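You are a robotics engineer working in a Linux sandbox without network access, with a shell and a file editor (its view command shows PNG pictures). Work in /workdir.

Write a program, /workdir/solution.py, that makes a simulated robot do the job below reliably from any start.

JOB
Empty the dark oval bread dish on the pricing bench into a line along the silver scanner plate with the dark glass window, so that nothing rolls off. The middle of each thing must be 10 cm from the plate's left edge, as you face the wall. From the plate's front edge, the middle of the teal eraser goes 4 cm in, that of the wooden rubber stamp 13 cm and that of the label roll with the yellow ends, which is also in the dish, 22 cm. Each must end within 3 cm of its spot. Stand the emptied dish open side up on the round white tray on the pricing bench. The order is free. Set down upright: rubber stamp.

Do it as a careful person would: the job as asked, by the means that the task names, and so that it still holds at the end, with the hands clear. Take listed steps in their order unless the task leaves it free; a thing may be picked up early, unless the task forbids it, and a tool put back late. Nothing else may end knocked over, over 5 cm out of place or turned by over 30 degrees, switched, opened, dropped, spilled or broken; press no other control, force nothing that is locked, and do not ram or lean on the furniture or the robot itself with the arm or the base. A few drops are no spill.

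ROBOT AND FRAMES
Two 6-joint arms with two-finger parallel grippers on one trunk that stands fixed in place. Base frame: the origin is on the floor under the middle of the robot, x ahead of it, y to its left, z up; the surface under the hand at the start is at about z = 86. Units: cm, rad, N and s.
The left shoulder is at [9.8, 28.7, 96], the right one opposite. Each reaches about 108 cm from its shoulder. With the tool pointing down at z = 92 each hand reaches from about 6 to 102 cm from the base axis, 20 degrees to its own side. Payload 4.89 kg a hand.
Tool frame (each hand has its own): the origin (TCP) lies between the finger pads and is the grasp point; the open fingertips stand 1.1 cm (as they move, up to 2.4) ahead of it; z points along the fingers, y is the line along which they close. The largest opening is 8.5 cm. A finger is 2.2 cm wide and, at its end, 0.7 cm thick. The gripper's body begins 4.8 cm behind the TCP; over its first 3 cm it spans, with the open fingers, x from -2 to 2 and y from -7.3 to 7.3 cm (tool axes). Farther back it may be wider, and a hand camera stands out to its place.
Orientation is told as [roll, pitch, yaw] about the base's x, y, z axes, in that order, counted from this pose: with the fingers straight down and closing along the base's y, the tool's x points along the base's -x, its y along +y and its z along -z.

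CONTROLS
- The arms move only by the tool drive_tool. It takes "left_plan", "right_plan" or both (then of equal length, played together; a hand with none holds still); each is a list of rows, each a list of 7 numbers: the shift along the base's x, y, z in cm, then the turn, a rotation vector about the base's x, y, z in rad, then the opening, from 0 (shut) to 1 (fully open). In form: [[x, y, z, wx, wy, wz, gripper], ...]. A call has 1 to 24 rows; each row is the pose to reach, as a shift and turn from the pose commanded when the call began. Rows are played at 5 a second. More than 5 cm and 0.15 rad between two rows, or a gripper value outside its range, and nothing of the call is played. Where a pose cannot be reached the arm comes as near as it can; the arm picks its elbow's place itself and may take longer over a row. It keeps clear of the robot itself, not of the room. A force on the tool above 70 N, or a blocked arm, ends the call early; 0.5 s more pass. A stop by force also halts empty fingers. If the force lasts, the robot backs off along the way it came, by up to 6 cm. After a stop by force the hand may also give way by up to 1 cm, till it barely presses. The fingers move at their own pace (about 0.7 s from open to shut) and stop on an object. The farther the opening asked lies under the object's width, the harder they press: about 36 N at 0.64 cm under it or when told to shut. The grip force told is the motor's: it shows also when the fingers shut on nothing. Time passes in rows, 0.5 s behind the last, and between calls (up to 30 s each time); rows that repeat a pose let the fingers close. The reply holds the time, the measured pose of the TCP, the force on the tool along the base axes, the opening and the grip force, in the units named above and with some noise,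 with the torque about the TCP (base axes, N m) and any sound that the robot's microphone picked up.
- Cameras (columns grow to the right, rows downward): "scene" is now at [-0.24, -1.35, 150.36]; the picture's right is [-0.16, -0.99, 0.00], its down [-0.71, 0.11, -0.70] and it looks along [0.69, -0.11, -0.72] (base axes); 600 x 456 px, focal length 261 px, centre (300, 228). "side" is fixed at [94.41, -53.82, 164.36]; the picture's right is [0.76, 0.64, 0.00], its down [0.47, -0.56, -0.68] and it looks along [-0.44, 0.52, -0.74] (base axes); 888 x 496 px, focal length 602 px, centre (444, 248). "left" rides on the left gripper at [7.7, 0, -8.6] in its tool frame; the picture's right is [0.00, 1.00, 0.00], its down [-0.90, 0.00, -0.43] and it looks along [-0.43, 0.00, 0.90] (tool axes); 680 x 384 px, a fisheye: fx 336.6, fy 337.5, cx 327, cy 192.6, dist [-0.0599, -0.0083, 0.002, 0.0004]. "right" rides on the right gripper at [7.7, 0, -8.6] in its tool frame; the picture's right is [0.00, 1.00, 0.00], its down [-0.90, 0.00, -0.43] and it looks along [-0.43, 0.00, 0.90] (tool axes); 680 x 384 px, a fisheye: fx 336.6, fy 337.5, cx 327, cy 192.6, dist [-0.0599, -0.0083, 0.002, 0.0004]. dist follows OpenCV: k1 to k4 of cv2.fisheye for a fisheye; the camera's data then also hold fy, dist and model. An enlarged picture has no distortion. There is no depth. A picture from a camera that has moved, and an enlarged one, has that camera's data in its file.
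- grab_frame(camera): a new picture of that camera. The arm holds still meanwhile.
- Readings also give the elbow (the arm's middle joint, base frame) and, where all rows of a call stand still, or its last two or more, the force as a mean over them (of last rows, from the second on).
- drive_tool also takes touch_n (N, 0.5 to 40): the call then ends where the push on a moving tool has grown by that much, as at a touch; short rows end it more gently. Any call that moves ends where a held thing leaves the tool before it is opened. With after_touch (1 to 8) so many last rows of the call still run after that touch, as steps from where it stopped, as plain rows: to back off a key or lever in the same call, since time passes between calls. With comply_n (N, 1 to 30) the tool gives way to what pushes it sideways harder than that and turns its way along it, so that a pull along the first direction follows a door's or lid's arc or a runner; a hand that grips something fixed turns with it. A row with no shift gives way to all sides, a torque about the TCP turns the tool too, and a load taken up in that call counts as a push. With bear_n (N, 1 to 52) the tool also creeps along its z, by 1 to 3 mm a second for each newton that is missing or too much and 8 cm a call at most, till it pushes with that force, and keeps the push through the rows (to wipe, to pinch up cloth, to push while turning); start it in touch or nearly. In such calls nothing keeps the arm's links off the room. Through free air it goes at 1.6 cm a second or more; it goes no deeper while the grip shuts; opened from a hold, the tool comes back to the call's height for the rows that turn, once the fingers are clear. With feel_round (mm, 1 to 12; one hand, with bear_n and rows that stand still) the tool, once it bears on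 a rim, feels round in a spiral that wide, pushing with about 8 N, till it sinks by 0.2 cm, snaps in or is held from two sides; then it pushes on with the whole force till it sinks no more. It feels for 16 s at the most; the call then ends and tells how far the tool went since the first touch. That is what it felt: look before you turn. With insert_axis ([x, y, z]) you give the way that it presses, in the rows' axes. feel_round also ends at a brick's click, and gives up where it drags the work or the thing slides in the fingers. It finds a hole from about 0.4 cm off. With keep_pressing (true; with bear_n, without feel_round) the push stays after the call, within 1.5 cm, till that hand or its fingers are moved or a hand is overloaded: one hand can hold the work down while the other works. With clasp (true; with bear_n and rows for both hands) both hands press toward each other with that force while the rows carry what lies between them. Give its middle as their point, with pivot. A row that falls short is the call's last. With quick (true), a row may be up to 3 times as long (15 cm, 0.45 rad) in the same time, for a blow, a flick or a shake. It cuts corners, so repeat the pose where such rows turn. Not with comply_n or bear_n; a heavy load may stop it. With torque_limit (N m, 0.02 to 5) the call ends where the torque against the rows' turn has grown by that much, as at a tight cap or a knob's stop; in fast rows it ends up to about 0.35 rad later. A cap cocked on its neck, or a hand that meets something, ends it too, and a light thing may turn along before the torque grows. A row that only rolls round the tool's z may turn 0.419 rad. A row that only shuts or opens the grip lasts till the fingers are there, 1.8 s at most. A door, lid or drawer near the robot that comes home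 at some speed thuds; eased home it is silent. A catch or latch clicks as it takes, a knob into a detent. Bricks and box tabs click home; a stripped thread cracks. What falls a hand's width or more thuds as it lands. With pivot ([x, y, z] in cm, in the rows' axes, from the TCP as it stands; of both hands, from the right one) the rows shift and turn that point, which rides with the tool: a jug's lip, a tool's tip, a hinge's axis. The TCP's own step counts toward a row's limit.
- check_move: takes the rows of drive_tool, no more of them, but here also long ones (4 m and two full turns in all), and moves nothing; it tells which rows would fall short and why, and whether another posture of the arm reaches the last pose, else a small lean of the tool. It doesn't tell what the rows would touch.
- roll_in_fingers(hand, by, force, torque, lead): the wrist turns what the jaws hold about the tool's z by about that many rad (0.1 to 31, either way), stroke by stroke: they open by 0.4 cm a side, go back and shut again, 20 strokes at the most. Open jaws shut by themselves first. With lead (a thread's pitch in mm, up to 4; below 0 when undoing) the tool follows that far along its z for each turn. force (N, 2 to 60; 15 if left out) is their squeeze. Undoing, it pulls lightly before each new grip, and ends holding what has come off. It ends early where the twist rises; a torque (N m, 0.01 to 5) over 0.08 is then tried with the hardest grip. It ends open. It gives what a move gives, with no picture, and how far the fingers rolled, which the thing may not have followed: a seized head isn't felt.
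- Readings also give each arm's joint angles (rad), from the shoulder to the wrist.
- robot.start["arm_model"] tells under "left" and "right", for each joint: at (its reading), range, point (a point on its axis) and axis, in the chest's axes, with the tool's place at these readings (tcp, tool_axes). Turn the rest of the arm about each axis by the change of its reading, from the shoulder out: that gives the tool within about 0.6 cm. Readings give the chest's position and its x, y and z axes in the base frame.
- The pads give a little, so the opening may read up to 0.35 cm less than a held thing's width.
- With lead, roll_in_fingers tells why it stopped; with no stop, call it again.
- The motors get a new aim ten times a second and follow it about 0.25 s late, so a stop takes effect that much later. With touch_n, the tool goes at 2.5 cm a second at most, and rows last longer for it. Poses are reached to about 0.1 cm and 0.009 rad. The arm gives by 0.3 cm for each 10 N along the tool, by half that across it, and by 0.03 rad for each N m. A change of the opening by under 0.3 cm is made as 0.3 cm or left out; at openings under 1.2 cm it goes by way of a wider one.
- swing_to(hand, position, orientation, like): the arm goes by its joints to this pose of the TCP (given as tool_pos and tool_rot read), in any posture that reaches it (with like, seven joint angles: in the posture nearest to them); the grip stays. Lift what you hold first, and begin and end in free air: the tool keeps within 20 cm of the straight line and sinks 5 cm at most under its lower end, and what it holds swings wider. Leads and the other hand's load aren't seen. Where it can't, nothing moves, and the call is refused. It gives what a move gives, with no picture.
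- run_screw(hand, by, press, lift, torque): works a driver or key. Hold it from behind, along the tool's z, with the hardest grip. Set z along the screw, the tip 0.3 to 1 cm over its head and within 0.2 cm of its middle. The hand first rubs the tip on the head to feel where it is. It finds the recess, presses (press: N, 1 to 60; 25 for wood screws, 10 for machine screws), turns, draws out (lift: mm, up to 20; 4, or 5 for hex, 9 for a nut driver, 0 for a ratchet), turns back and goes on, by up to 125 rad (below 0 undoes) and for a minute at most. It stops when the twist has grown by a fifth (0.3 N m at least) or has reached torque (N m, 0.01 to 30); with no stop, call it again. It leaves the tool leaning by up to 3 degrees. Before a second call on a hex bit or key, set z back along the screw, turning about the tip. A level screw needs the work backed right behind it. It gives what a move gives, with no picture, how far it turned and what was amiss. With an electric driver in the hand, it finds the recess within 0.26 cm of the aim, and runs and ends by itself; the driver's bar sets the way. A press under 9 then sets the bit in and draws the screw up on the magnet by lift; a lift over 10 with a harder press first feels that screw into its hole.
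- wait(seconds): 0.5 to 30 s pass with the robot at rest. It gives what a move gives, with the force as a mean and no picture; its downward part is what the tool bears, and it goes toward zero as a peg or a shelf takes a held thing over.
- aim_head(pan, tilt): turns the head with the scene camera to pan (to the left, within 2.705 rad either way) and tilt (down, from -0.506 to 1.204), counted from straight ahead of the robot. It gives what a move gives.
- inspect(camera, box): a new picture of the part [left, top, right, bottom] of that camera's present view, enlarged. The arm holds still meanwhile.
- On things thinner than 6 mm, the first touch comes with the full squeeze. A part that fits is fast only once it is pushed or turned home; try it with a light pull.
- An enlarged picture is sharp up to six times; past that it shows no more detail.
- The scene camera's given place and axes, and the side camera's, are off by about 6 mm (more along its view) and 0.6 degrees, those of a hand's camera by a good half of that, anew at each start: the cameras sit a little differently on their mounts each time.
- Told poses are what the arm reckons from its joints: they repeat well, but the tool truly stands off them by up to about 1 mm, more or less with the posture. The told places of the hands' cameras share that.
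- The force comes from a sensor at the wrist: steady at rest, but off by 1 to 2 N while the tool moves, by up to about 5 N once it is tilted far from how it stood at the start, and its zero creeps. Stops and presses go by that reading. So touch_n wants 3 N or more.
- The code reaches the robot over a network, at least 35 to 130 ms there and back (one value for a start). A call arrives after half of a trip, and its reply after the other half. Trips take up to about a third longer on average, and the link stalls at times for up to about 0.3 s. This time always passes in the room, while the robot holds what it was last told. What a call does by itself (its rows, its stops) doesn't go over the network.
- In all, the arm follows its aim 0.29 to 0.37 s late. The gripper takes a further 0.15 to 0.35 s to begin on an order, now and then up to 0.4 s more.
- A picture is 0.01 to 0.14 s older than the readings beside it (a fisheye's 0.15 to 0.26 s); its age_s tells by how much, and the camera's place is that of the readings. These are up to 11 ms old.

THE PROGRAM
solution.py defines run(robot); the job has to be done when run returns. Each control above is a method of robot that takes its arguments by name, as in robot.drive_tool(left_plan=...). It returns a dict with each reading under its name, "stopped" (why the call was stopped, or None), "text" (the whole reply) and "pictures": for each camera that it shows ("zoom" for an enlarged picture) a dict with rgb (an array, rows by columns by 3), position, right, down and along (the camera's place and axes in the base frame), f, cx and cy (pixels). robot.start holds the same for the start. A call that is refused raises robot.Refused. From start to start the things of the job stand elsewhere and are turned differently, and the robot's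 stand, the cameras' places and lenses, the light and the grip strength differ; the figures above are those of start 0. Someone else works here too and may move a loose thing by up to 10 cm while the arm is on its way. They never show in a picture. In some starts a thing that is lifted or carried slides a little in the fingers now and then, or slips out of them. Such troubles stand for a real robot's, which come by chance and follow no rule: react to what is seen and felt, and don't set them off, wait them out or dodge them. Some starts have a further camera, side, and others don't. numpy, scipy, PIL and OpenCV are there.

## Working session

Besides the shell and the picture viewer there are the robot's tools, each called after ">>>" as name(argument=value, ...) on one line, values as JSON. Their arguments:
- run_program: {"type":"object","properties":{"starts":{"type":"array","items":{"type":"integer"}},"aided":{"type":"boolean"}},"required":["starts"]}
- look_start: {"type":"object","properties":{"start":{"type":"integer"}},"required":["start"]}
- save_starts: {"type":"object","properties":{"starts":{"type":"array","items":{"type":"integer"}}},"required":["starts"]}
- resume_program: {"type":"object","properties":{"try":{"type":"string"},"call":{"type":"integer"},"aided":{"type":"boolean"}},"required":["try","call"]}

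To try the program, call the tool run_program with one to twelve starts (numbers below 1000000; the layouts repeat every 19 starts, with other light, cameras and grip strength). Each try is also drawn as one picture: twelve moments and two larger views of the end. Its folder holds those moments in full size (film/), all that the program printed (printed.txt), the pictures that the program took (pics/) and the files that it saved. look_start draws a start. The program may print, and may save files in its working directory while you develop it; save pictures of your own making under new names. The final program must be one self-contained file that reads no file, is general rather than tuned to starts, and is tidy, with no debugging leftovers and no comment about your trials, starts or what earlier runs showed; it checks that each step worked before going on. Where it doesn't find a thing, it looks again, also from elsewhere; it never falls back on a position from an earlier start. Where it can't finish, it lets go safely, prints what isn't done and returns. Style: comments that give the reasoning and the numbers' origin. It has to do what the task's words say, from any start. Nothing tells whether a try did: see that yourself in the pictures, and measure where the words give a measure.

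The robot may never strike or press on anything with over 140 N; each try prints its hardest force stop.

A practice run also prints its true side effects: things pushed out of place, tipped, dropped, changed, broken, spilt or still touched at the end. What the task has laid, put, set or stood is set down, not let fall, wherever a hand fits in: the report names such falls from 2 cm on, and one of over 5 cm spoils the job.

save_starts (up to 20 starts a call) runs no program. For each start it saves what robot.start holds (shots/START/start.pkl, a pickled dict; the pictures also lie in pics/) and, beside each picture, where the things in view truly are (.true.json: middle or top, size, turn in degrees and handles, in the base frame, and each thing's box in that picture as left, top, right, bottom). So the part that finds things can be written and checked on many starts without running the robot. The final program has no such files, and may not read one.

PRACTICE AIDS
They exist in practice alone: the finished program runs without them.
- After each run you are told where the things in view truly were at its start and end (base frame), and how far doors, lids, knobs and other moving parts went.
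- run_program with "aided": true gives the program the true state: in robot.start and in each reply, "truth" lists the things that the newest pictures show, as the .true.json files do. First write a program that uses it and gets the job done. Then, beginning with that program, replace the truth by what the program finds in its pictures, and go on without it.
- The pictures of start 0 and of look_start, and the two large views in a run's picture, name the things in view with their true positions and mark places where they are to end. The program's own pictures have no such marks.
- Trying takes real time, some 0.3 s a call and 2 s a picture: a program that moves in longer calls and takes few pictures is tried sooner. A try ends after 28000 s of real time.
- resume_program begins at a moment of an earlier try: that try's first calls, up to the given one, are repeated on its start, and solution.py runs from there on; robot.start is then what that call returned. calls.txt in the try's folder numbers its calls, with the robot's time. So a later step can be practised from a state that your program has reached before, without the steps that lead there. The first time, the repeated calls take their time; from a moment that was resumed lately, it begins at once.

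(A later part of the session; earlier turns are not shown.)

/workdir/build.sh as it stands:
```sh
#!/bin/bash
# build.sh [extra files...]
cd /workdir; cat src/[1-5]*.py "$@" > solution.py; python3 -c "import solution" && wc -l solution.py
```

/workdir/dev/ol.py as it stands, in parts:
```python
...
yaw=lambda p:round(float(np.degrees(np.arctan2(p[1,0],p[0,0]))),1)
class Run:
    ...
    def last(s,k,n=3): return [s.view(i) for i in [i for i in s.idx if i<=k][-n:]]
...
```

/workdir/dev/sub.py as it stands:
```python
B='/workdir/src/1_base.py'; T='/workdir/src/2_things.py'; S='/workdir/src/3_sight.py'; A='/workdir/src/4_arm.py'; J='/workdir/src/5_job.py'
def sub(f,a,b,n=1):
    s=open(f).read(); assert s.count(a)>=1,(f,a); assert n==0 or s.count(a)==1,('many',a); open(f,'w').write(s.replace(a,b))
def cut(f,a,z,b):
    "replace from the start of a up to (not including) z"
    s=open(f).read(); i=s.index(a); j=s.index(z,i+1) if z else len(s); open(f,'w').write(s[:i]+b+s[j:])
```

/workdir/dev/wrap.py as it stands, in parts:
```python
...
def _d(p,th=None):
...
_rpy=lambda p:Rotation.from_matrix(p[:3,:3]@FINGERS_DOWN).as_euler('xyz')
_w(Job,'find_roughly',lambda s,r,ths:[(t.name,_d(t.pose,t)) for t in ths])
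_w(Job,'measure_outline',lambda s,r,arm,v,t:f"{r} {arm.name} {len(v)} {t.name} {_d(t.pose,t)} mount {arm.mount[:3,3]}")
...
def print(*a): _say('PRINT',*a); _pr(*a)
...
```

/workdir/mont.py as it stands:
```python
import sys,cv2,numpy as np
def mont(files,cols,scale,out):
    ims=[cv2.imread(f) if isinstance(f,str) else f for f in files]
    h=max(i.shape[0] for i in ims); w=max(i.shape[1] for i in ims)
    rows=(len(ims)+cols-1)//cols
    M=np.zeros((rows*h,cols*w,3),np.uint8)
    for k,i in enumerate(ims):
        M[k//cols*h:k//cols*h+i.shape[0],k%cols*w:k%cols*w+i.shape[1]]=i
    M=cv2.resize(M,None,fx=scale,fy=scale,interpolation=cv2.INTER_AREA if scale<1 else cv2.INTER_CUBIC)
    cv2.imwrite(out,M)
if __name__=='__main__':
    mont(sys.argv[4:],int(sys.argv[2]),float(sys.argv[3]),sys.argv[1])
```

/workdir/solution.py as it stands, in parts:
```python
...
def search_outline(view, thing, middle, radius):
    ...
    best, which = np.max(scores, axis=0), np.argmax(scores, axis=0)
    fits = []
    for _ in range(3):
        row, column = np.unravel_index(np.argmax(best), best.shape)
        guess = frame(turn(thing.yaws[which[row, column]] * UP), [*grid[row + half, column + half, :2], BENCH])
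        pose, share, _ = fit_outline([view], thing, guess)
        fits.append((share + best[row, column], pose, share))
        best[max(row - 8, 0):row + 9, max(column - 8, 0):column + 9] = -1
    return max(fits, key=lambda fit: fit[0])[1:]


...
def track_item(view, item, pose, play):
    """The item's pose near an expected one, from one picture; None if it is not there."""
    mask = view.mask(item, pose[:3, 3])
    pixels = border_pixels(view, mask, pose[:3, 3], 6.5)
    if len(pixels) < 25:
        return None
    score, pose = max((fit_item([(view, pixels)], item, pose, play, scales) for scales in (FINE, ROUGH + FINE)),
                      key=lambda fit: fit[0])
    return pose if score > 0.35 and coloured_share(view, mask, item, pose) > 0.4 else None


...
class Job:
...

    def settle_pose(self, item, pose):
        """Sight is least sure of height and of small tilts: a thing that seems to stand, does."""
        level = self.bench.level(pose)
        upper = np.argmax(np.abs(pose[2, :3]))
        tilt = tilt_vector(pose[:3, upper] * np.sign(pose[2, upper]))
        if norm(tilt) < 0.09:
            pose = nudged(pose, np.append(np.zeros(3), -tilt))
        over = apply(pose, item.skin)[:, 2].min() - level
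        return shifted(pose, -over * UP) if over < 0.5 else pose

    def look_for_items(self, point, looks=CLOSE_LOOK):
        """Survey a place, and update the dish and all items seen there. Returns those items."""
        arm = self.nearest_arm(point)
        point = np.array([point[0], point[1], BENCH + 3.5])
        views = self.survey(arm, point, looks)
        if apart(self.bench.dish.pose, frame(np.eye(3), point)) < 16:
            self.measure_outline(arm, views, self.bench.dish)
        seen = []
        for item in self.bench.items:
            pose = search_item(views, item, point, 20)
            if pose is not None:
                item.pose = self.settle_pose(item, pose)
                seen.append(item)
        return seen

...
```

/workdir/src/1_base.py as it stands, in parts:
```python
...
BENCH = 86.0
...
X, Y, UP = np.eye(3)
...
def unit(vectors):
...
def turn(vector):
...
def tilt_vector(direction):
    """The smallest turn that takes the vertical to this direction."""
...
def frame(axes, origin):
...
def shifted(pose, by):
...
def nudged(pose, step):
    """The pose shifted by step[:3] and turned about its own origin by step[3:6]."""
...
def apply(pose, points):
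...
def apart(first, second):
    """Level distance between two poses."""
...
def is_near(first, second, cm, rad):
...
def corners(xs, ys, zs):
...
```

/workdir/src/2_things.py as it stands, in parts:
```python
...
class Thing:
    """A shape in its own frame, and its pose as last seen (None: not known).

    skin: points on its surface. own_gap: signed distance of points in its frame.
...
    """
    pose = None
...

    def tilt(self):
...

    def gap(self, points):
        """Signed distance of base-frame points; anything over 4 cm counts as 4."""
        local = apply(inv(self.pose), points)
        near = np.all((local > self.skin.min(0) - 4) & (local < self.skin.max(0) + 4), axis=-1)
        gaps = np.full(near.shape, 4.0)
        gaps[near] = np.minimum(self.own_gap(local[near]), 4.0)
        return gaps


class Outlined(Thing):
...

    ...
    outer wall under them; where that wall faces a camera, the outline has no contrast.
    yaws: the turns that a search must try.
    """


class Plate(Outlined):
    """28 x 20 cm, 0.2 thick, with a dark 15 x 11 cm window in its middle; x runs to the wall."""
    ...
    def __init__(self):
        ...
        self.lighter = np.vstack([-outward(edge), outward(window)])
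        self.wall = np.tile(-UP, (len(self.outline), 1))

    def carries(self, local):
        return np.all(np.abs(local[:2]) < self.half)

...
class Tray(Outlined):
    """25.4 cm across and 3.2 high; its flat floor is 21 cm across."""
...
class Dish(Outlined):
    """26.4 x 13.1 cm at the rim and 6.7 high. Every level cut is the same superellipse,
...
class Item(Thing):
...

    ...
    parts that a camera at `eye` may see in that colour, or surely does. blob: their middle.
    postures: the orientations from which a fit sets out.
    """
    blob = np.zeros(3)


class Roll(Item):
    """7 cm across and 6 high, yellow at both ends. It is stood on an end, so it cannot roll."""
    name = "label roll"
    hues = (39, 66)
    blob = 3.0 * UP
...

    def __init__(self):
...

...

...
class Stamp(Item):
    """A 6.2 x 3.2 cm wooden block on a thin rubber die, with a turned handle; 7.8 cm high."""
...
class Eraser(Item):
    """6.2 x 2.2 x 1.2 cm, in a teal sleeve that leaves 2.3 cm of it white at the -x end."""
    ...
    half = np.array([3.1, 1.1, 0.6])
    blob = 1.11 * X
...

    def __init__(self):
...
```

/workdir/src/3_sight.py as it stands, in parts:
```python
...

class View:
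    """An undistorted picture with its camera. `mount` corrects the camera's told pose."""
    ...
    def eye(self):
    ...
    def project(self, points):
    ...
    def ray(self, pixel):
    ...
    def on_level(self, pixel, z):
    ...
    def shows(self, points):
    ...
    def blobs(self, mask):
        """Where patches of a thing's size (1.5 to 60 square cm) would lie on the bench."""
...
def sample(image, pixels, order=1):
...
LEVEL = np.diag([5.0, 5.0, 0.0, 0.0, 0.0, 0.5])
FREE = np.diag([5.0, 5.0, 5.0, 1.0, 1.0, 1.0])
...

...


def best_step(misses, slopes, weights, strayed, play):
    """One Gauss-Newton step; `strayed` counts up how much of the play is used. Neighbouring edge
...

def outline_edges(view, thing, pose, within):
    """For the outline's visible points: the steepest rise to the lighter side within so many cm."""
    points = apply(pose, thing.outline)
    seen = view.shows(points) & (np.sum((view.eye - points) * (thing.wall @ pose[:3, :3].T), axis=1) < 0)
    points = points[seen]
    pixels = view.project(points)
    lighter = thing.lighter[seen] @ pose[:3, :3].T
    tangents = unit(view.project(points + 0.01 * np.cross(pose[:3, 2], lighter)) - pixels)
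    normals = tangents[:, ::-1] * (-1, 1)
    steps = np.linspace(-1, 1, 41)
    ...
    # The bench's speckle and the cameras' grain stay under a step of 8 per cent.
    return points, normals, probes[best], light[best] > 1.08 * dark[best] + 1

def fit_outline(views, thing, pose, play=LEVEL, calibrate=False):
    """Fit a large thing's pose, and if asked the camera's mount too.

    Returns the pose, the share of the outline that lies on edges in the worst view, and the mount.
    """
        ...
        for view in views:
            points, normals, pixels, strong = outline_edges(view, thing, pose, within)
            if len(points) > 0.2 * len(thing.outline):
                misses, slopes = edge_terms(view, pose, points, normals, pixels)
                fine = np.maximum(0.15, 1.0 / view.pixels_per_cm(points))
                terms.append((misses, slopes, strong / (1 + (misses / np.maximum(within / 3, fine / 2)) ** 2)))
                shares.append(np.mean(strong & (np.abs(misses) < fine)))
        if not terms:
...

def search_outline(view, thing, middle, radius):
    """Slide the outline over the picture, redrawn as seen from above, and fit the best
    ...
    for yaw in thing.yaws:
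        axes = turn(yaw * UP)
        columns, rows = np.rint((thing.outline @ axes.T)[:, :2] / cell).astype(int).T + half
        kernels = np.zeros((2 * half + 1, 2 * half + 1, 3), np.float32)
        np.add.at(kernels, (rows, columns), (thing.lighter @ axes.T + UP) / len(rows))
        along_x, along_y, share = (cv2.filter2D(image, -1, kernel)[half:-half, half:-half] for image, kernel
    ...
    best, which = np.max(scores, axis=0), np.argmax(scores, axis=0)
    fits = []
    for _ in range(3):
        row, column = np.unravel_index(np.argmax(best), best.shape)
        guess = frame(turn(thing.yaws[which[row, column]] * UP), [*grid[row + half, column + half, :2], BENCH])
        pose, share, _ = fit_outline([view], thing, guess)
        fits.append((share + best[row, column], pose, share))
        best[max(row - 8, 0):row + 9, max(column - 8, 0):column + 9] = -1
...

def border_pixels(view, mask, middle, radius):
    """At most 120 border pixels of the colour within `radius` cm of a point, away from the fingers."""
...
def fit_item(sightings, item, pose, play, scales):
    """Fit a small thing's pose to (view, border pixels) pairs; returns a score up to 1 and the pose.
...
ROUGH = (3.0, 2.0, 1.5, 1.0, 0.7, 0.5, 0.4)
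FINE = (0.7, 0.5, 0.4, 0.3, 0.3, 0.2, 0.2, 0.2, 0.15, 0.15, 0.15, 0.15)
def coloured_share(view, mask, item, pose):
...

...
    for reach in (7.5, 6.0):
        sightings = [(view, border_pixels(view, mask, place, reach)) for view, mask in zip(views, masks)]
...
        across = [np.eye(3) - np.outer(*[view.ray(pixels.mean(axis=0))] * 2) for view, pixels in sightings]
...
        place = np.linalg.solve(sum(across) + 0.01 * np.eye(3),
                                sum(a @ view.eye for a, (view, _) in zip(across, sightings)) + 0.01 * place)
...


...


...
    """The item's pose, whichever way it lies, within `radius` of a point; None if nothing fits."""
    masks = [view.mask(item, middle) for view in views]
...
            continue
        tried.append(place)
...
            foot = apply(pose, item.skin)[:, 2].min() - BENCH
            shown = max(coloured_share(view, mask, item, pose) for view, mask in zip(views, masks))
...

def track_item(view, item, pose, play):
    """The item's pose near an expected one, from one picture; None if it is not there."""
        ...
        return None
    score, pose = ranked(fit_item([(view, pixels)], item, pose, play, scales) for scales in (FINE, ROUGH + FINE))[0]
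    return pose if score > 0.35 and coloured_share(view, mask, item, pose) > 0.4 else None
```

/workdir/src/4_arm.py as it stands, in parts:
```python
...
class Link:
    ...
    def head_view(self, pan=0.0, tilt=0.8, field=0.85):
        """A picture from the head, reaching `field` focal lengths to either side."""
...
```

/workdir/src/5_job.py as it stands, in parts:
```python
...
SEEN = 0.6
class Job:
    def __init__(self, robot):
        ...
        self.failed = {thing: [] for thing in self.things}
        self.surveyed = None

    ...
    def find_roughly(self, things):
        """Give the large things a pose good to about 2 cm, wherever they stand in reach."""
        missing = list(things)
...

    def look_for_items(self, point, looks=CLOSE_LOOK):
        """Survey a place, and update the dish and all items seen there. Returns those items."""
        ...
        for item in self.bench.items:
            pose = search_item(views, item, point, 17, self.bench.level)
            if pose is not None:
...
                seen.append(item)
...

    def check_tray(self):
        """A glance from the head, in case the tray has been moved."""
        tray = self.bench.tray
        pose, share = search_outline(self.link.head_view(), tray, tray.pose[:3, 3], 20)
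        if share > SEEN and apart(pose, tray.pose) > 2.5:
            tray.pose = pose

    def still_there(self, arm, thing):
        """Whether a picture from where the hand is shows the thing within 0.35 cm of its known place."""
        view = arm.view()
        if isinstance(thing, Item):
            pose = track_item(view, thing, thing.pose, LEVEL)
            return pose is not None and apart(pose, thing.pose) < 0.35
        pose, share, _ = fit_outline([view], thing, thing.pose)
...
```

```bash
cd /workdir && python3 - <<'EOF'
import sys; sys.path.insert(0,'dev')
from sub import *
sub(T,'''    postures: the orientations from which a fit sets out.
    """
    blob = np.zeros(3)

    def tilt(self):
        return norm(tilt_vector(self.pose[:3, 2]))
''','''    postures: the orientations from which a fit sets out.
    """
    blob = np.zeros(3)
''')
sub(T,'''    skin: points on its surface. own_gap: signed distance of points in its frame.
    """
    pose = None
''','''    skin: points on its surface. own_gap: signed distance of points in its frame.
    tops: those of its own directions that may point up when it stands firmly.
    """
    pose = None
    tops = (UP,)

    def tilt(self):
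        return np.arccos(min(1.0, np.max(np.dot(self.tops, self.pose[2, :3]))))
''')
sub(T,'''
    def tilt(self):
        return norm(tilt_vector(self.pose[:3, 2]))
''','')
sub(T,'''
    def tilt(self):
        return min(super().tilt(), np.pi - super().tilt())
''','')
sub(T,'''
    def tilt(self):
        return np.arccos(min(1.0, np.abs(self.pose[2, 1:3]).max()))
''','')
sub(T,'''    blob = 3.0 * UP
''','''    blob = 3.0 * UP
    tops = (UP, -UP)
''')
sub(T,'''    blob = 1.11 * X
''','''    blob = 1.11 * X
    tops = (UP, -UP, Y, -Y)
''')
cut(S,'def search_item(','def track_item(','''def sightings_near(views, masks, place):
    """The colour's borders in each view that shows this place, and the point where their rays meet."""
    for reach in (7.5, 6.0):
        sightings = [(view, border_pixels(view, mask, place, reach)) for view, mask in zip(views, masks)]
        sightings = [(view, pixels) for view, pixels in sightings if len(pixels) >= 25 and view.shows(place[None])]
        across = [np.eye(3) - np.outer(*[view.ray(pixels.mean(axis=0))] * 2) for view, pixels in sightings]
        # The faint pull to the first guess keeps the point defined where rays are few or parallel.
        place = np.linalg.solve(sum(across) + 0.01 * np.eye(3),
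                                sum(a @ view.eye for a, (view, _) in zip(across, sightings)) + 0.01 * place)
    return sightings, place


def standing_fits(sightings, item, pose, level):
    """Fits of the item standing on that level, on each of its faces that is turned somewhat down.
    Sight is least sure of height and tilt, and things mostly stand, so these fits get a head start."""
    for top in item.tops:
        if pose[2, :3] @ top > 0:
            standing = nudged(pose, np.append(np.zeros(3), -tilt_vector(pose[:3, :3] @ top)))
            standing[2, 3] = level - np.min(item.skin @ top)
            score, standing = fit_item(sightings, item, standing, LEVEL, FINE)
            yield score + 0.2, standing


def search_item(views, item, middle, radius, level_at):
    """The item's pose, whichever way it lies, within `radius` of a point; None if nothing fits."""
    masks = [view.mask(item, middle) for view in views]
    tried, best = [], (0.45, None)
    for blob in (blob for view, mask in zip(views, masks) for blob in view.blobs(mask)):
        sightings, place = sightings_near(views, masks, blob)
        if len(sightings) < 2 or norm((place - middle)[:2]) > radius or any(norm(place - old) < 1.5 for old in tried):
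            continue
        tried.append(place)
        rough = [fit_item(sightings, item, frame(axes, place - axes @ item.blob), FREE, ROUGH) for axes in item.postures]
        fits = [fit_item(sightings, item, pose, FREE, FINE) for _, pose in ranked(rough)[:5]]
        for _, pose in ranked(fits)[:3]:
            fits += standing_fits(sightings, item, pose, level_at(pose))
        for score, pose in fits:
            foot = apply(pose, item.skin)[:, 2].min() - BENCH
            shown = max(coloured_share(view, mask, item, pose) for view, mask in zip(views, masks))
            if score > best[0] and shown > 0.55 and -0.7 < foot < 5.0:
                best = score, pose
    pose = best[1]
    return white_end_found(views, item, pose) if pose is not None and isinstance(item, Eraser) else pose


def white_end_found(views, eraser, pose):
    """The sleeve looks the same either way round. The bare end is where the picture is lighter than
    the sleeve and has an edge on three sides; where glare hides both, the last known way decides."""
    def evidence(pose):
        total = 0.0 if eraser.pose is None else 0.3 * is_near(pose, eraser.pose, 1.0, np.inf)
        for view in views:
            def shades(points):
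                return np.log(sample(view.grey, view.project(apply(pose, points))) + 5)

            top = 0.6 * np.sign((view.eye - pose[:3, 3]) @ pose[:3, 2]),
            bare, over = (-2.7, -2.2, -1.7, -1.2), np.linspace(-0.3, 0.4, 6)
            sleeve = np.median(shades(corners((-0.4, 0.5, 1.5, 2.6), (-0.7, 0.7), top)))
            crossings = [corners(bare, (side * 1.1,), top) + side * over[:, None, None] * Y for side in (-1, 1)]
            crossings.append(corners((-3.1,), (-0.7, 0, 0.7), top) - over[:, None, None] * X)
            total += np.mean(shades(corners(bare, (-0.7, 0, 0.7), top)) > sleeve - 0.1)
            total += min(1.0, *(np.median(np.ptp(shades(points), axis=0)) / 0.25 for points in crossings))
        return total

    return max(pose, pose @ frame(turn(np.pi * UP), 2 * eraser.blob), key=evidence)


''')
sub(S,'''def best_step(''','''def ranked(fits):
    return sorted(fits, key=lambda fit: -fit[0])


def best_step(''')
sub(S,'return max(fits, key=lambda fit: fit[0])[1:]','return ranked(fits)[0][1:]')
sub(S,'''max((fit_item([(view, pixels)], item, pose, play, scales) for scales in (FINE, ROUGH + FINE)),
                      key=lambda fit: fit[0])''','''ranked(fit_item([(view, pixels)], item, pose, play, scales) for scales in (FINE, ROUGH + FINE))[0]''')
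cut(J,'    def settle_pose(','    def look_for_items(','')
sub(J,'''search_item(views, item, point, 20)
            if pose is not None:
                item.pose = self.settle_pose(item, pose)''','''search_item(views, item, point, 17, self.bench.level)
            if pose is not None:
                item.pose = pose''')
EOF
cat > dev/t3.py <<'EOF'
# re-run item search on all surveys of runs; print only the bad ones
from ol import *
def surveys(R):
    out=[]
    for l in open(R.dir+'/log.txt'):
        if '] look_for_items' in l: out.append(int(l.split('#')[1].split(']')[0]))
    return out
def lev(v):
    d=v.true['bread dish']['centre']; p=v.true['scanner plate']['top']
    return lambda q: BENCH+(0.4 if abs(q[0,3]-d[0])<6 and abs(q[1,3]-d[1])<11 else 0.2 if abs(q[0,3]-p[0])<14 and abs(q[1,3]-p[1])<10 else 0)
if __name__=='__main__':
  for n in sys.argv[1:]:
    R=Run(n); errs={}; t0=time.time()
    for k in surveys(R):
        vs=R.last(k); mid=np.mean([v.on_level(v.centre,BENCH+3) for v in vs],0)
        for it in (Roll(),Stamp(),Eraser()):
            t=vs[-1].true[it.name]; c=np.array(t['centre']); it.pose=p=search_item(vs,it,mid,17,lev(vs[-1]))
            if p is None:
                if norm((c-mid)[:2])<13: print(n,k,it.name,'MISSED',norm((c-mid)[:2]).round(1))
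                continue
            e=p[:3,3]-c; dt=np.degrees(it.tilt())-t['tilt']; errs.setdefault(it.name,[]).append([*e,dt])
            if norm(e)>.4 or abs(dt)>5: print(n,k,it.name,e,round(np.degrees(it.tilt())),t['tilt'],'off',norm((c-mid)[:2]).round(1))
    print(n,{k:np.abs(v).max(0) for k,v in errs.items()},round(time.time()-t0))
EOF
python3 dev/t3.py 7
```

```text
7 {'label roll': array([0.11, 0.09, 0.01, 1.  ]), 'rubber stamp': array([0.19, 0.03, 0.  , 0.  ]), 'eraser': array([0.11, 0.06, 0.  , 0.  ])} 18
```

```bash
cd /workdir && python3 - <<'EOF'
import sys; sys.path.insert(0,'dev')
from sub import *
sub(T,'''    yaws: the turns that a search must try.
    """
''','''    bold: which of the points have contrast in any light. yaws: the turns that a search must try.
    """
    bold = np.full(160, True)
''')
sub(T,'''        self.wall = np.tile(-UP, (len(self.outline), 1))
''','''        self.wall = np.tile(-UP, (len(self.outline), 1))
        # From some sides the steel is just as grey as the bench.
        self.bold = np.arange(len(self.outline)) >= len(edge)
''')
sub(S,'''def outline_edges(view, thing, pose, within):
    """For the outline's visible points: the steepest rise to the lighter side within so many cm."""
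    points = apply(pose, thing.outline)
    seen = view.shows(points) & (np.sum((view.eye - points) * (thing.wall @ pose[:3, :3].T), axis=1) < 0)
    points = points[seen]
    pixels = view.project(points)
    lighter = thing.lighter[seen] @ pose[:3, :3].T
    tangents = unit(view.project(points + 0.01 * np.cross(pose[:3, 2], lighter)) - pixels)
''','''def outline_in_view(view, thing, pose):
    """The outline's points that can show contrast in this view, their lighter sides, and which are bold."""
    points = apply(pose, thing.outline)
    seen = view.shows(points) & (np.sum((view.eye - points) * (thing.wall @ pose[:3, :3].T), axis=1) < 0)
    return points[seen], thing.lighter[seen] @ pose[:3, :3].T, thing.bold[seen]


def outline_edges(view, points, lighter, within):
    """For each point, the steepest rise to the lighter side within so many cm."""
    pixels = view.project(points)
    tangents = unit(view.project(points + 0.01 * np.cross(UP, lighter)) - pixels)
''')
sub(S,'return points, normals, probes[best]','return normals, probes[best]')
sub(S,'''            points, normals, pixels, strong = outline_edges(view, thing, pose, within)
            if len(points) > 0.2 * len(thing.outline):
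''','''            points, lighter, bold = outline_in_view(view, thing, pose)
            if bold.sum() > 0.2 * thing.bold.sum():
                normals, pixels, strong = outline_edges(view, points, lighter, within)
''')
sub(S,'np.mean(strong & (np.abs(misses) < fine))','np.mean((strong & (np.abs(misses) < fine))[bold])')
sub(S,'the share of the outline that lies','the share of the bold outline that lies')
sub(S,'''def search_outline(''','''def broad_contrast(view, thing, pose):
    """The share of the bold outline whose sides still differ 1 and 2 cm away from it.
    A patterned cloth has edges everywhere, but fails this."""
    points, lighter, bold = outline_in_view(view, thing, pose)
    light, dark = (sample(view.grey, view.project(points[bold] + np.multiply.outer(away, lighter[bold])))
                   for away in ((1, 2), (-1, -2)))
    return np.sum(light > 1.15 * dark) / max(light.size, 1)


def search_outline(''')
sub(S,'''        fits.append((share + best[row, column], pose, share))
        best[max(row - 8, 0):row + 9, max(column - 8, 0):column + 9] = -1
''','''        contrast = broad_contrast(view, thing, pose)
        fits.append((share + contrast + 2 * best[row, column], pose, share * (contrast > 0.5)))
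        if DEBUG is not None: DEBUG.append((pose,share,contrast,best[row,column]))
        best[max(row - 8, 0):row + 9, max(column - 8, 0):column + 9] = -1
''')
sub(S,'class View:','DEBUG=None\nclass View:')
EOF
cat > dev/t2.py <<'EOF'
import ol
from ol import *
def test(s,v,T):
    o=[]
    for th in (Plate(),Dish(),Tray()):
        ol.DEBUG=[]
        p,sh=search_outline(v,th,v.on_level(v.centre,BENCH),55); tt=T[th.name]; c=np.array(tt.get('centre',tt.get('top'))[:2])
        me=[d for d in ol.DEBUG if d[0] is p][0]; ot=[d for d in ol.DEBUG if apart(d[0],p)>3]
        o.append(f"{norm(p[:2,3]-c):4.1f} {yaw(p):4.0f} {np.array(me[1:])} m {min([me[1]+me[2]+2*me[3]-d[1]-d[2]-2*d[3] for d in ot]+[9]):.1f}")
    print(s,' | '.join(o))
if len(sys.argv)>1:
    for n in sys.argv[1:]:
        R=Run(n); v=R.view(R.idx[0]); test(n,v,v.true)
else:
  for s in sorted(map(int,os.listdir('shots'))):
    d=pickle.load(open(f'shots/{s}/start.pkl','rb')); T={t['name']:t for t in json.load(open(f'shots/{s}/pics/000_scene.true.json'))['things']}
    test(s,View(d['pictures']['scene'],np.eye(4)),T)
EOF
python3 dev/t2.py
```

```text
0  0.2    0 [0.99 1.   0.54] m 1.0 |  0.1   90 [0.93 0.99 0.62] m 0.7 |  0.3    0 [1.   0.94 0.85] m 2.0
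1  0.8    0 [1.   1.   0.53] m 1.0 |  0.3   90 [0.97 1.   0.66] m 0.8 |  0.8    0 [0.75 0.97 0.8 ] m 1.5
2  1.9   -0 [1.   1.   0.54] m 0.9 |  1.3   90 [0.96 1.   0.63] m 0.6 |  1.6   -0 [0.71 0.99 0.81] m 1.7
3  2.9    1 [1.   1.   0.49] m 1.0 |  1.9   91 [0.95 1.   0.67] m 0.5 |  2.6    0 [0.67 0.86 0.66] m 1.4
4  0.7   -0 [1.   1.   0.47] m 0.8 |  0.3   90 [0.96 1.   0.67] m 1.0 |  0.7    0 [0.92 0.98 0.84] m 2.1
5  0.9    0 [0.99 1.   0.44] m 0.8 |  1.0   89 [0.89 0.99 0.61] m 0.8 |  0.5   -0 [1.   0.99 0.86] m 1.4
6  0.7    0 [0.98 1.   0.43] m 0.9 |  0.6   89 [0.86 1.   0.58] m 0.9 |  0.9    0 [1.   0.99 0.86] m 2.1
7  1.9   -0 [0.98 1.   0.42] m 0.5 |  3.5   70 [0.75 0.89 0.69] m 0.4 |  1.0   -0 [1.   0.98 0.86] m 1.9
8  0.4    0 [0.99 1.   0.46] m 1.1 |  0.4   88 [0.81 0.99 0.55] m 0.7 |  1.1   -0 [1.   0.94 0.86] m 2.2
9  0.5    0 [0.99 1.   0.5 ] m 1.0 |  0.4   90 [0.95 0.99 0.63] m 0.6 |  0.4   -0 [0.99 0.94 0.83] m 1.6
10  1.2   -0 [1.   1.   0.48] m 0.8 |  0.8   90 [0.97 0.99 0.67] m 0.4 |  0.7    0 [0.71 1.   0.83] m 1.1
11  1.6    1 [1.   1.   0.41] m 0.7 |  1.1   90 [0.99 1.   0.64] m 0.9 |  1.3    0 [0.98 1.   0.84] m 1.9
12  0.5    1 [0.98 1.   0.41] m 0.7 |  1.0   90 [0.81 1.   0.57] m 0.2 |  0.8    0 [0.97 1.   0.8 ] m 1.8
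13  0.9   -0 [0.97 1.   0.44] m 0.8 |  0.7   89 [0.88 1.   0.57] m 0.7 |  0.3    0 [1.   0.86 0.85] m 2.2
14  3.4   -0 [1.   1.   0.55] m 1.1 |  2.4   91 [0.99 1.   0.67] m 0.6 |  3.3   -0 [0.62 0.92 0.68] m 1.2
15  2.4    1 [0.98 1.   0.45] m 0.9 |  1.8   88 [0.79 0.99 0.57] m 0.2 |  2.0    0 [0.94 0.88 0.82] m 1.7
16  0.3   -0 [1.   1.   0.44] m 0.7 |  0.4   89 [0.96 1.   0.61] m 0.5 |  0.6    0 [1.   1.   0.87] m 1.9
17  0.7   -0 [0.99 1.   0.48] m 0.8 |  0.7   89 [0.96 0.99 0.64] m 0.5 |  1.0    0 [1.   1.   0.85] m 2.0
18  1.5    0 [0.97 1.   0.43] m 0.7 |  1.3   89 [0.83 0.99 0.56] m 0.9 |  0.7   -0 [1.   0.95 0.86] m 1.9
19  0.5   -0 [0.99 1.   0.5 ] m 1.0 |  0.5   90 [0.97 1.   0.64] m 0.6 |  0.6   -0 [1.   0.95 0.85] m 2.2
20  1.1    0 [1.   1.   0.45] m 0.9 |  0.7   90 [0.98 1.   0.64] m 0.6 |  1.2   -0 [0.74 0.96 0.81] m 1.3
21  0.4    0 [1.  1.  0.5] m 0.8 |  0.5   90 [0.95 0.99 0.64] m 1.0 |  0.9   -0 [0.97 0.97 0.84] m 2.1
22  0.6   -0 [1.   1.   0.47] m 0.9 |  0.5   90 [0.97 1.   0.65] m 0.6 |  0.5    0 [0.99 0.95 0.86] m 2.0
23  1.0    1 [1.   1.   0.48] m 0.9 |  0.8   91 [0.97 0.99 0.64] m 0.5 |  0.1    0 [0.97 0.99 0.83] m 2.0
24  1.5    0 [0.99 1.   0.48] m 0.7 |  1.1   89 [0.96 1.   0.63] m 0.6 |  1.3   -0 [1.   0.98 0.87] m 2.1
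25  0.6   -0 [1.   1.   0.43] m 0.8 |  0.5   88 [0.97 1.   0.61] m 1.0 |  1.1    0 [1.   0.94 0.86] m 2.0
26  0.9   -0 [1.   1.   0.42] m 0.8 |  0.6   89 [0.98 1.   0.63] m 0.5 |  0.3    0 [1.   0.97 0.86] m 2.0
27  1.7    0 [1.  1.  0.5] m 0.9 |  1.5   89 [0.9  1.   0.59] m 0.7 |  1.2    0 [1.   0.95 0.85] m 2.3
28  2.1    0 [0.94 1.   0.48] m 0.8 |  3.6   73 [0.7  0.89 0.66] m 0.2 |  1.4    0 [0.93 0.9  0.86] m 1.9
29  1.1    0 [0.99 1.   0.49] m 1.0 |  0.9   90 [0.95 0.99 0.61] m 0.4 |  1.6   -0 [0.88 0.95 0.82] m 1.9
30  0.5   -1 [1.   1.   0.43] m 0.7 |  0.4   89 [0.98 1.   0.64] m 1.0 |  0.1    0 [0.97 0.98 0.86] m 1.9
31  0.3    0 [0.98 1.   0.4 ] m 0.6 |  0.3   89 [0.96 1.   0.59] m 0.4 |  0.3    0 [1.   1.   0.82] m 1.9
32  2.0    0 [0.98 1.   0.46] m 1.0 |  1.7   90 [0.94 0.99 0.61] m 0.4 |  1.4    0 [1.   0.95 0.87] m 2.0
33  2.2   -1 [1.   1.   0.52] m 1.1 |  1.6   91 [0.82 1.   0.67] m 0.9 |  1.3   -0 [0.53 0.94 0.62] m 1.0
34  0.3   -0 [1.   1.   0.47] m 0.9 |  0.2   90 [0.97 1.   0.65] m 0.4 |  0.7    0 [0.87 0.9  0.79] m 1.4
35  1.9    1 [0.93 1.   0.41] m 0.9 |  4.0   70 [0.68 0.89 0.68] m 0.0 |  0.6   -0 [0.99 1.   0.86] m 2.3
36  1.4    0 [1.   1.   0.45] m 1.0 |  0.9   90 [0.97 0.99 0.63] m 0.8 |  1.1    0 [0.95 1.   0.84] m 1.9
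37  0.6    0 [1.   1.   0.51] m 0.9 |  0.5   90 [0.96 1.   0.63] m 0.5 |  0.3    0 [1.   1.   0.85] m 2.1
50  2.6    0 [1.   1.   0.45] m 0.8 |  1.8   90 [0.98 1.   0.65] m 0.4 |  2.5    0 [0.85 1.   0.79] m 1.6
69  1.4   -0 [1.   1.   0.48] m 0.9 |  1.0   90 [0.96 1.   0.64] m 0.8 |  2.1   -0 [0.58 0.83 0.63] m 0.8
```

```bash
cd /workdir && python3 - <<'EOF'
import sys; sys.path.insert(0,'dev')
from sub import *
sub(S,'''        axes = turn(yaw * UP)
        columns, rows = np.rint((thing.outline @ axes.T)[:, :2] / cell).astype(int).T + half
''','''        axes = turn(yaw * UP)
        seen = thing.wall @ axes.T @ (view.eye - middle) < 0
        columns, rows = np.rint((thing.outline[seen] @ axes.T)[:, :2] / cell).astype(int).T + half
''')
sub(S,'(thing.lighter @ axes.T + UP)','(thing.lighter[seen] @ axes.T + UP)')
EOF
cat > dev/t4.py <<'EOF'
import ol
from ol import *
ims=[]
for s in (7,12,15,35):
    d=pickle.load(open(f'shots/{s}/start.pkl','rb')); v=View(d['pictures']['scene'],np.eye(4)); th=Dish(); ol.DEBUG=[]
    search_outline(v,th,v.on_level(v.centre,BENCH),55); im=cv2.resize(d['pictures']['scene']['rgb'][...,::-1],None,fx=2,fy=2)
    for (p,*r),c in zip(ol.DEBUG,((0,0,255),(0,255,0),(255,0,0))):
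        print(s,p[:2,3],np.array(r))
        for q in v.project(outline_in_view(v,th,p)[0])[::2]: cv2.circle(im,tuple(np.rint(2*q).astype(int)),1,c,-1)
    ims.append(im[200:750,100:900])
mont(ims,2,.8,'v/a.png')
EOF
python3 dev/t4.py; python3 dev/t2.py | cut -d'|' -f2 | paste - - -
```

```text
7 [53.22 10.51] [0.81 1.   0.82]
7 [50.62 10.85] [0.75 0.9  0.65]
7 [126.52 -51.08] [0.69 0.88 0.62]
12 [53.56 16.08] [0.82 1.   0.82]
12 [51.12 16.18] [0.59 0.88 0.65]
12 [104.22  23.72] [0.75 0.91 0.6 ]
15 [47.29 17.57] [0.81 0.99 0.81]
15 [ 1.95 44.22] [0.57 0.77 0.62]
15 [45.03 17.66] [0.58 0.88 0.61]
35 [52.63 15.61] [0.75 1.   0.78]
35 [50.14 15.82] [0.68 0.89 0.64]
35 [102.1   22.18] [0.81 0.94 0.61]
  0.1   90 [0.93 0.99 0.8 ] m 0.6 	  0.3   90 [0.97 1.   0.86] m 0.8 	  1.3   90 [0.96 1.   0.84] m 0.7 
  1.9   91 [0.95 1.   0.85] m 0.7 	  0.3   90 [0.96 1.   0.83] m 0.8 	  1.0   89 [0.88 0.99 0.81] m 0.6 
  0.6   89 [0.83 1.   0.79] m 0.9 	  1.7   89 [0.81 1.   0.82] m 0.6 	  0.4   88 [0.81 0.99 0.79] m 1.0 
  0.4   90 [0.95 0.99 0.84] m 0.8 	  0.8   90 [0.97 0.99 0.84] m 0.7 	  1.1   90 [0.99 1.   0.86] m 0.9 
  1.0   90 [0.82 1.   0.82] m 0.6 	  0.7   88 [0.88 1.   0.79] m 1.1 	  2.4   91 [0.99 1.   0.85] m 0.7 
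  1.8   88 [0.81 0.99 0.81] m 0.8 	  0.4   89 [0.96 1.   0.84] m 0.9 	  0.7   90 [0.96 0.99 0.83] m 0.6 
  1.3   89 [0.81 0.99 0.78] m 1.0 	  0.5   90 [0.97 1.   0.83] m 0.9 	  0.7   90 [0.98 1.   0.83] m 0.8 
  0.5   90 [0.94 0.99 0.81] m 0.8 	  0.5   90 [0.97 1.   0.82] m 0.8 	  0.8   91 [0.97 0.99 0.84] m 0.7 
  1.1   89 [0.96 1.   0.8 ] m 9.0 	  0.5   88 [0.97 1.   0.82] m 1.5 	  0.6   89 [0.97 1.   0.83] m 0.8 
  1.5   89 [0.89 1.   0.79] m 0.7 	  1.6   89 [0.77 1.   0.79] m 0.5 	  0.9   90 [0.95 0.99 0.81] m 0.6 
  0.4   89 [0.98 1.   0.85] m 1.1 	  0.3   89 [0.96 1.   0.83] m 0.8 	  1.7   90 [0.92 0.99 0.83] m 0.7 
  1.6   91 [0.83 1.   0.84] m 0.7 	  0.2   90 [0.97 1.   0.84] m 0.7 	  2.0   88 [0.75 1.   0.78] m 0.3 
  0.9   90 [0.97 0.99 0.8 ] m 1.1 	  0.5   90 [0.95 1.   0.82] m 0.7 	  1.8   90 [0.98 1.   0.86] m 0.7 
  1.0   90 [0.96 1.   0.85] m 1.0 		
```

View /workdir/v/a.png

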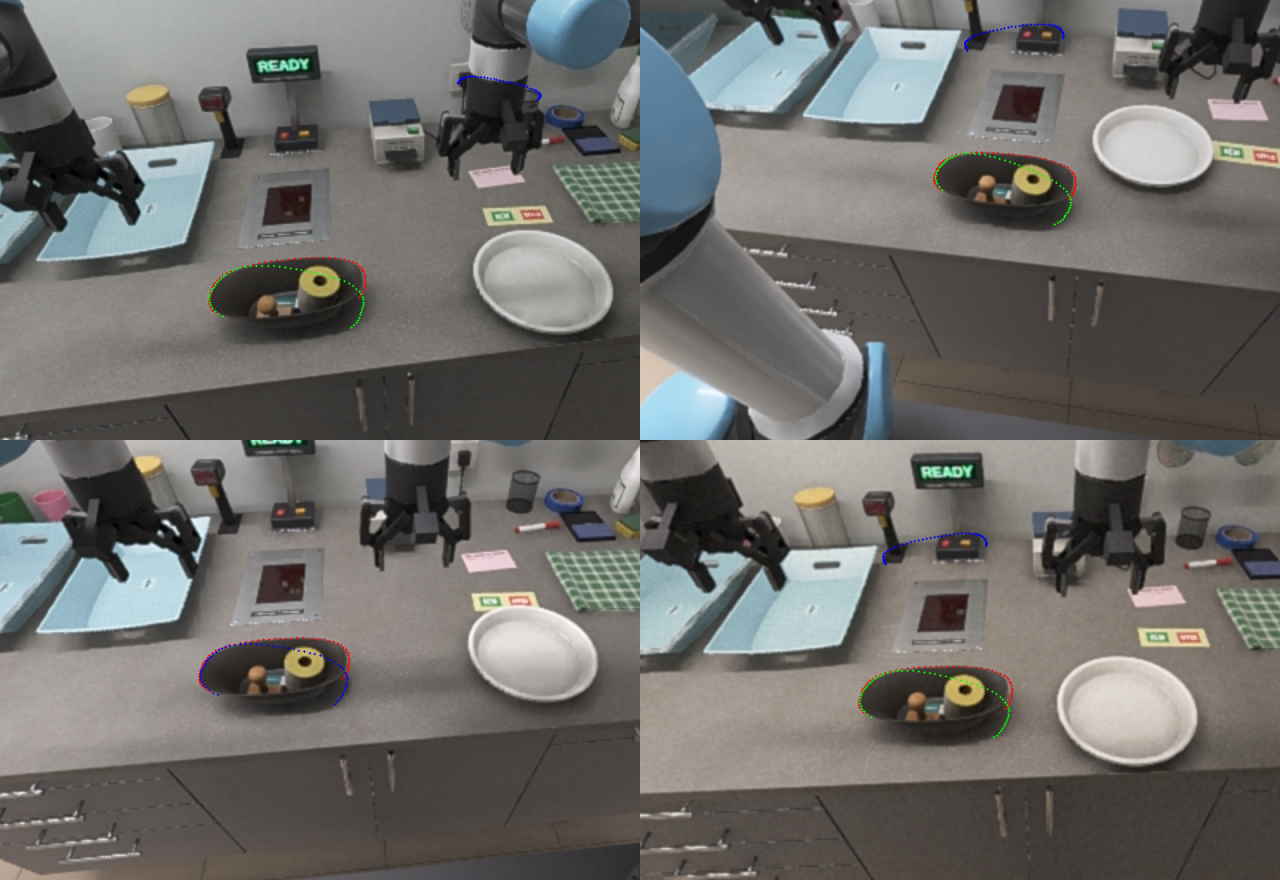

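```bash
cd /workdir && python3 - <<'EOF'
import sys; sys.path.insert(0,'dev')
from sub import *
sub(S,'''        pose, share, _ = fit_outline([view], thing, guess)
        contrast = broad_contrast(view, thing, pose)
''','''        pose, share, _ = fit_outline([view], thing, guess, play)
        contrast = broad_contrast(view, thing, pose)
        pose[2, 3] = BENCH
''')
sub(S,'''    fits = []
    for _ in range(3):
''','''    # The head's camera is off most along its view, so from afar the height is left some play.
    play = LEVEL + np.diag([0, 0, float(view.eye[2] > BENCH + 50), 0, 0, 0])
    fits = []
    for _ in range(3):
''')
cut(J,'    def check_tray(','    def still_there(','''    def check_tray(self):
        """A glance from the head, in case the tray has been moved. Only the change since the last
        glance is used, so the head camera's own error drops out."""
        tray = self.bench.tray
        pose, share = search_outline(self.link.head_view(), tray, tray.pose[:3, 3], 20)
        if share > SEEN:
            if self.glance_error is None:
                self.glance_error = (pose - tray.pose)[:3, 3] * (apart(pose, tray.pose) < 4)
            pose = shifted(pose, -self.glance_error)
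            if apart(pose, tray.pose) > 1.0:
                tray.pose = pose

''')
sub(J,'self.surveyed = None','self.glance_error = None')
sub(J,'a pose good to about 2 cm','a pose good to about 3 cm')
sub(J,'''            tray.pose = pose
        else:
            self.check_tray()''','''            tray.pose, self.glance_error = pose, None
        else:
            self.check_tray()''')
W='dev/wrap.py'
sub(W,"""lambda s,r,ths:[(t.name,_d(t.pose,t)) for t in ths])""","""lambda s,r,ths:''.join(f"\\n         {t.name} {_d(t.pose,t)}" for t in ths))""")
EOF
python3 dev/t2.py | cut -d'|' -f3 | paste - - - -; ./build.sh dev/wrap.py
```

```text
  0.3   -0 [1.   0.93 0.85] m 1.8	  0.6    0 [0.97 0.96 0.8 ] m 1.7	  0.4   -0 [1.   0.98 0.83] m 1.8	  0.9   -0 [1.   0.89 0.71] m 1.7
  1.2   -0 [1.   0.99 0.84] m 1.8	  0.4   -0 [1.   0.99 0.85] m 1.0	  0.6    0 [1.   0.99 0.85] m 2.0	  1.0    0 [1.   0.98 0.85] m 1.6
  1.1    0 [1.   0.94 0.86] m 2.2	  1.1    0 [1.   0.93 0.82] m 1.1	  0.9    0 [1.   1.   0.82] m 1.1	  1.1    0 [1.   1.   0.84] m 1.5
  0.2   -0 [1.   1.   0.79] m 1.7	  0.5    0 [1.   0.86 0.84] m 1.7	  0.8   -0 [1.   0.96 0.73] m 1.6	  1.5   -0 [0.96 0.88 0.8 ] m 1.6
  0.6    0 [1.   1.   0.85] m 1.6	  1.4    0 [1.   1.   0.84] m 1.8	  0.8    0 [1.   0.95 0.85] m 1.8	  0.5    0 [1.   0.95 0.85] m 2.0
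  0.5   -0 [0.98 0.96 0.8 ] m 1.3	  0.1   -0 [1.   0.96 0.83] m 1.6	  0.8   -0 [1.   0.95 0.86] m 2.0	  0.8   -0 [1.   1.   0.83] m 1.6
  1.2    0 [1.   0.98 0.86] m 2.0	  0.8   -0 [1.   0.95 0.85] m 1.9	  0.5    0 [1.   0.97 0.85] m 1.8	  0.8   -0 [1.   0.95 0.85] m 1.9
  0.6   -0 [1.   0.91 0.85] m 1.9	  0.7    0 [1.   0.94 0.82] m 1.7	  0.7   -0 [1.   0.97 0.85] m 1.8	  0.6   -0 [1.   1.   0.81] m 1.7
  1.5    0 [1.   0.95 0.85] m 1.7	  1.1   -0 [1.   0.97 0.69] m 1.5	  0.6   -0 [0.98 0.9  0.77] m 1.4	  0.3    0 [1.   1.   0.84] m 1.8
  0.8   -0 [1.   1.   0.84] m 1.9	  0.6    0 [1.   1.   0.84] m 2.0	  1.1    0 [0.99 1.   0.78] m 1.5	  1.0    0 [0.71 0.82 0.59] m 0.7
1461 solution.py
```

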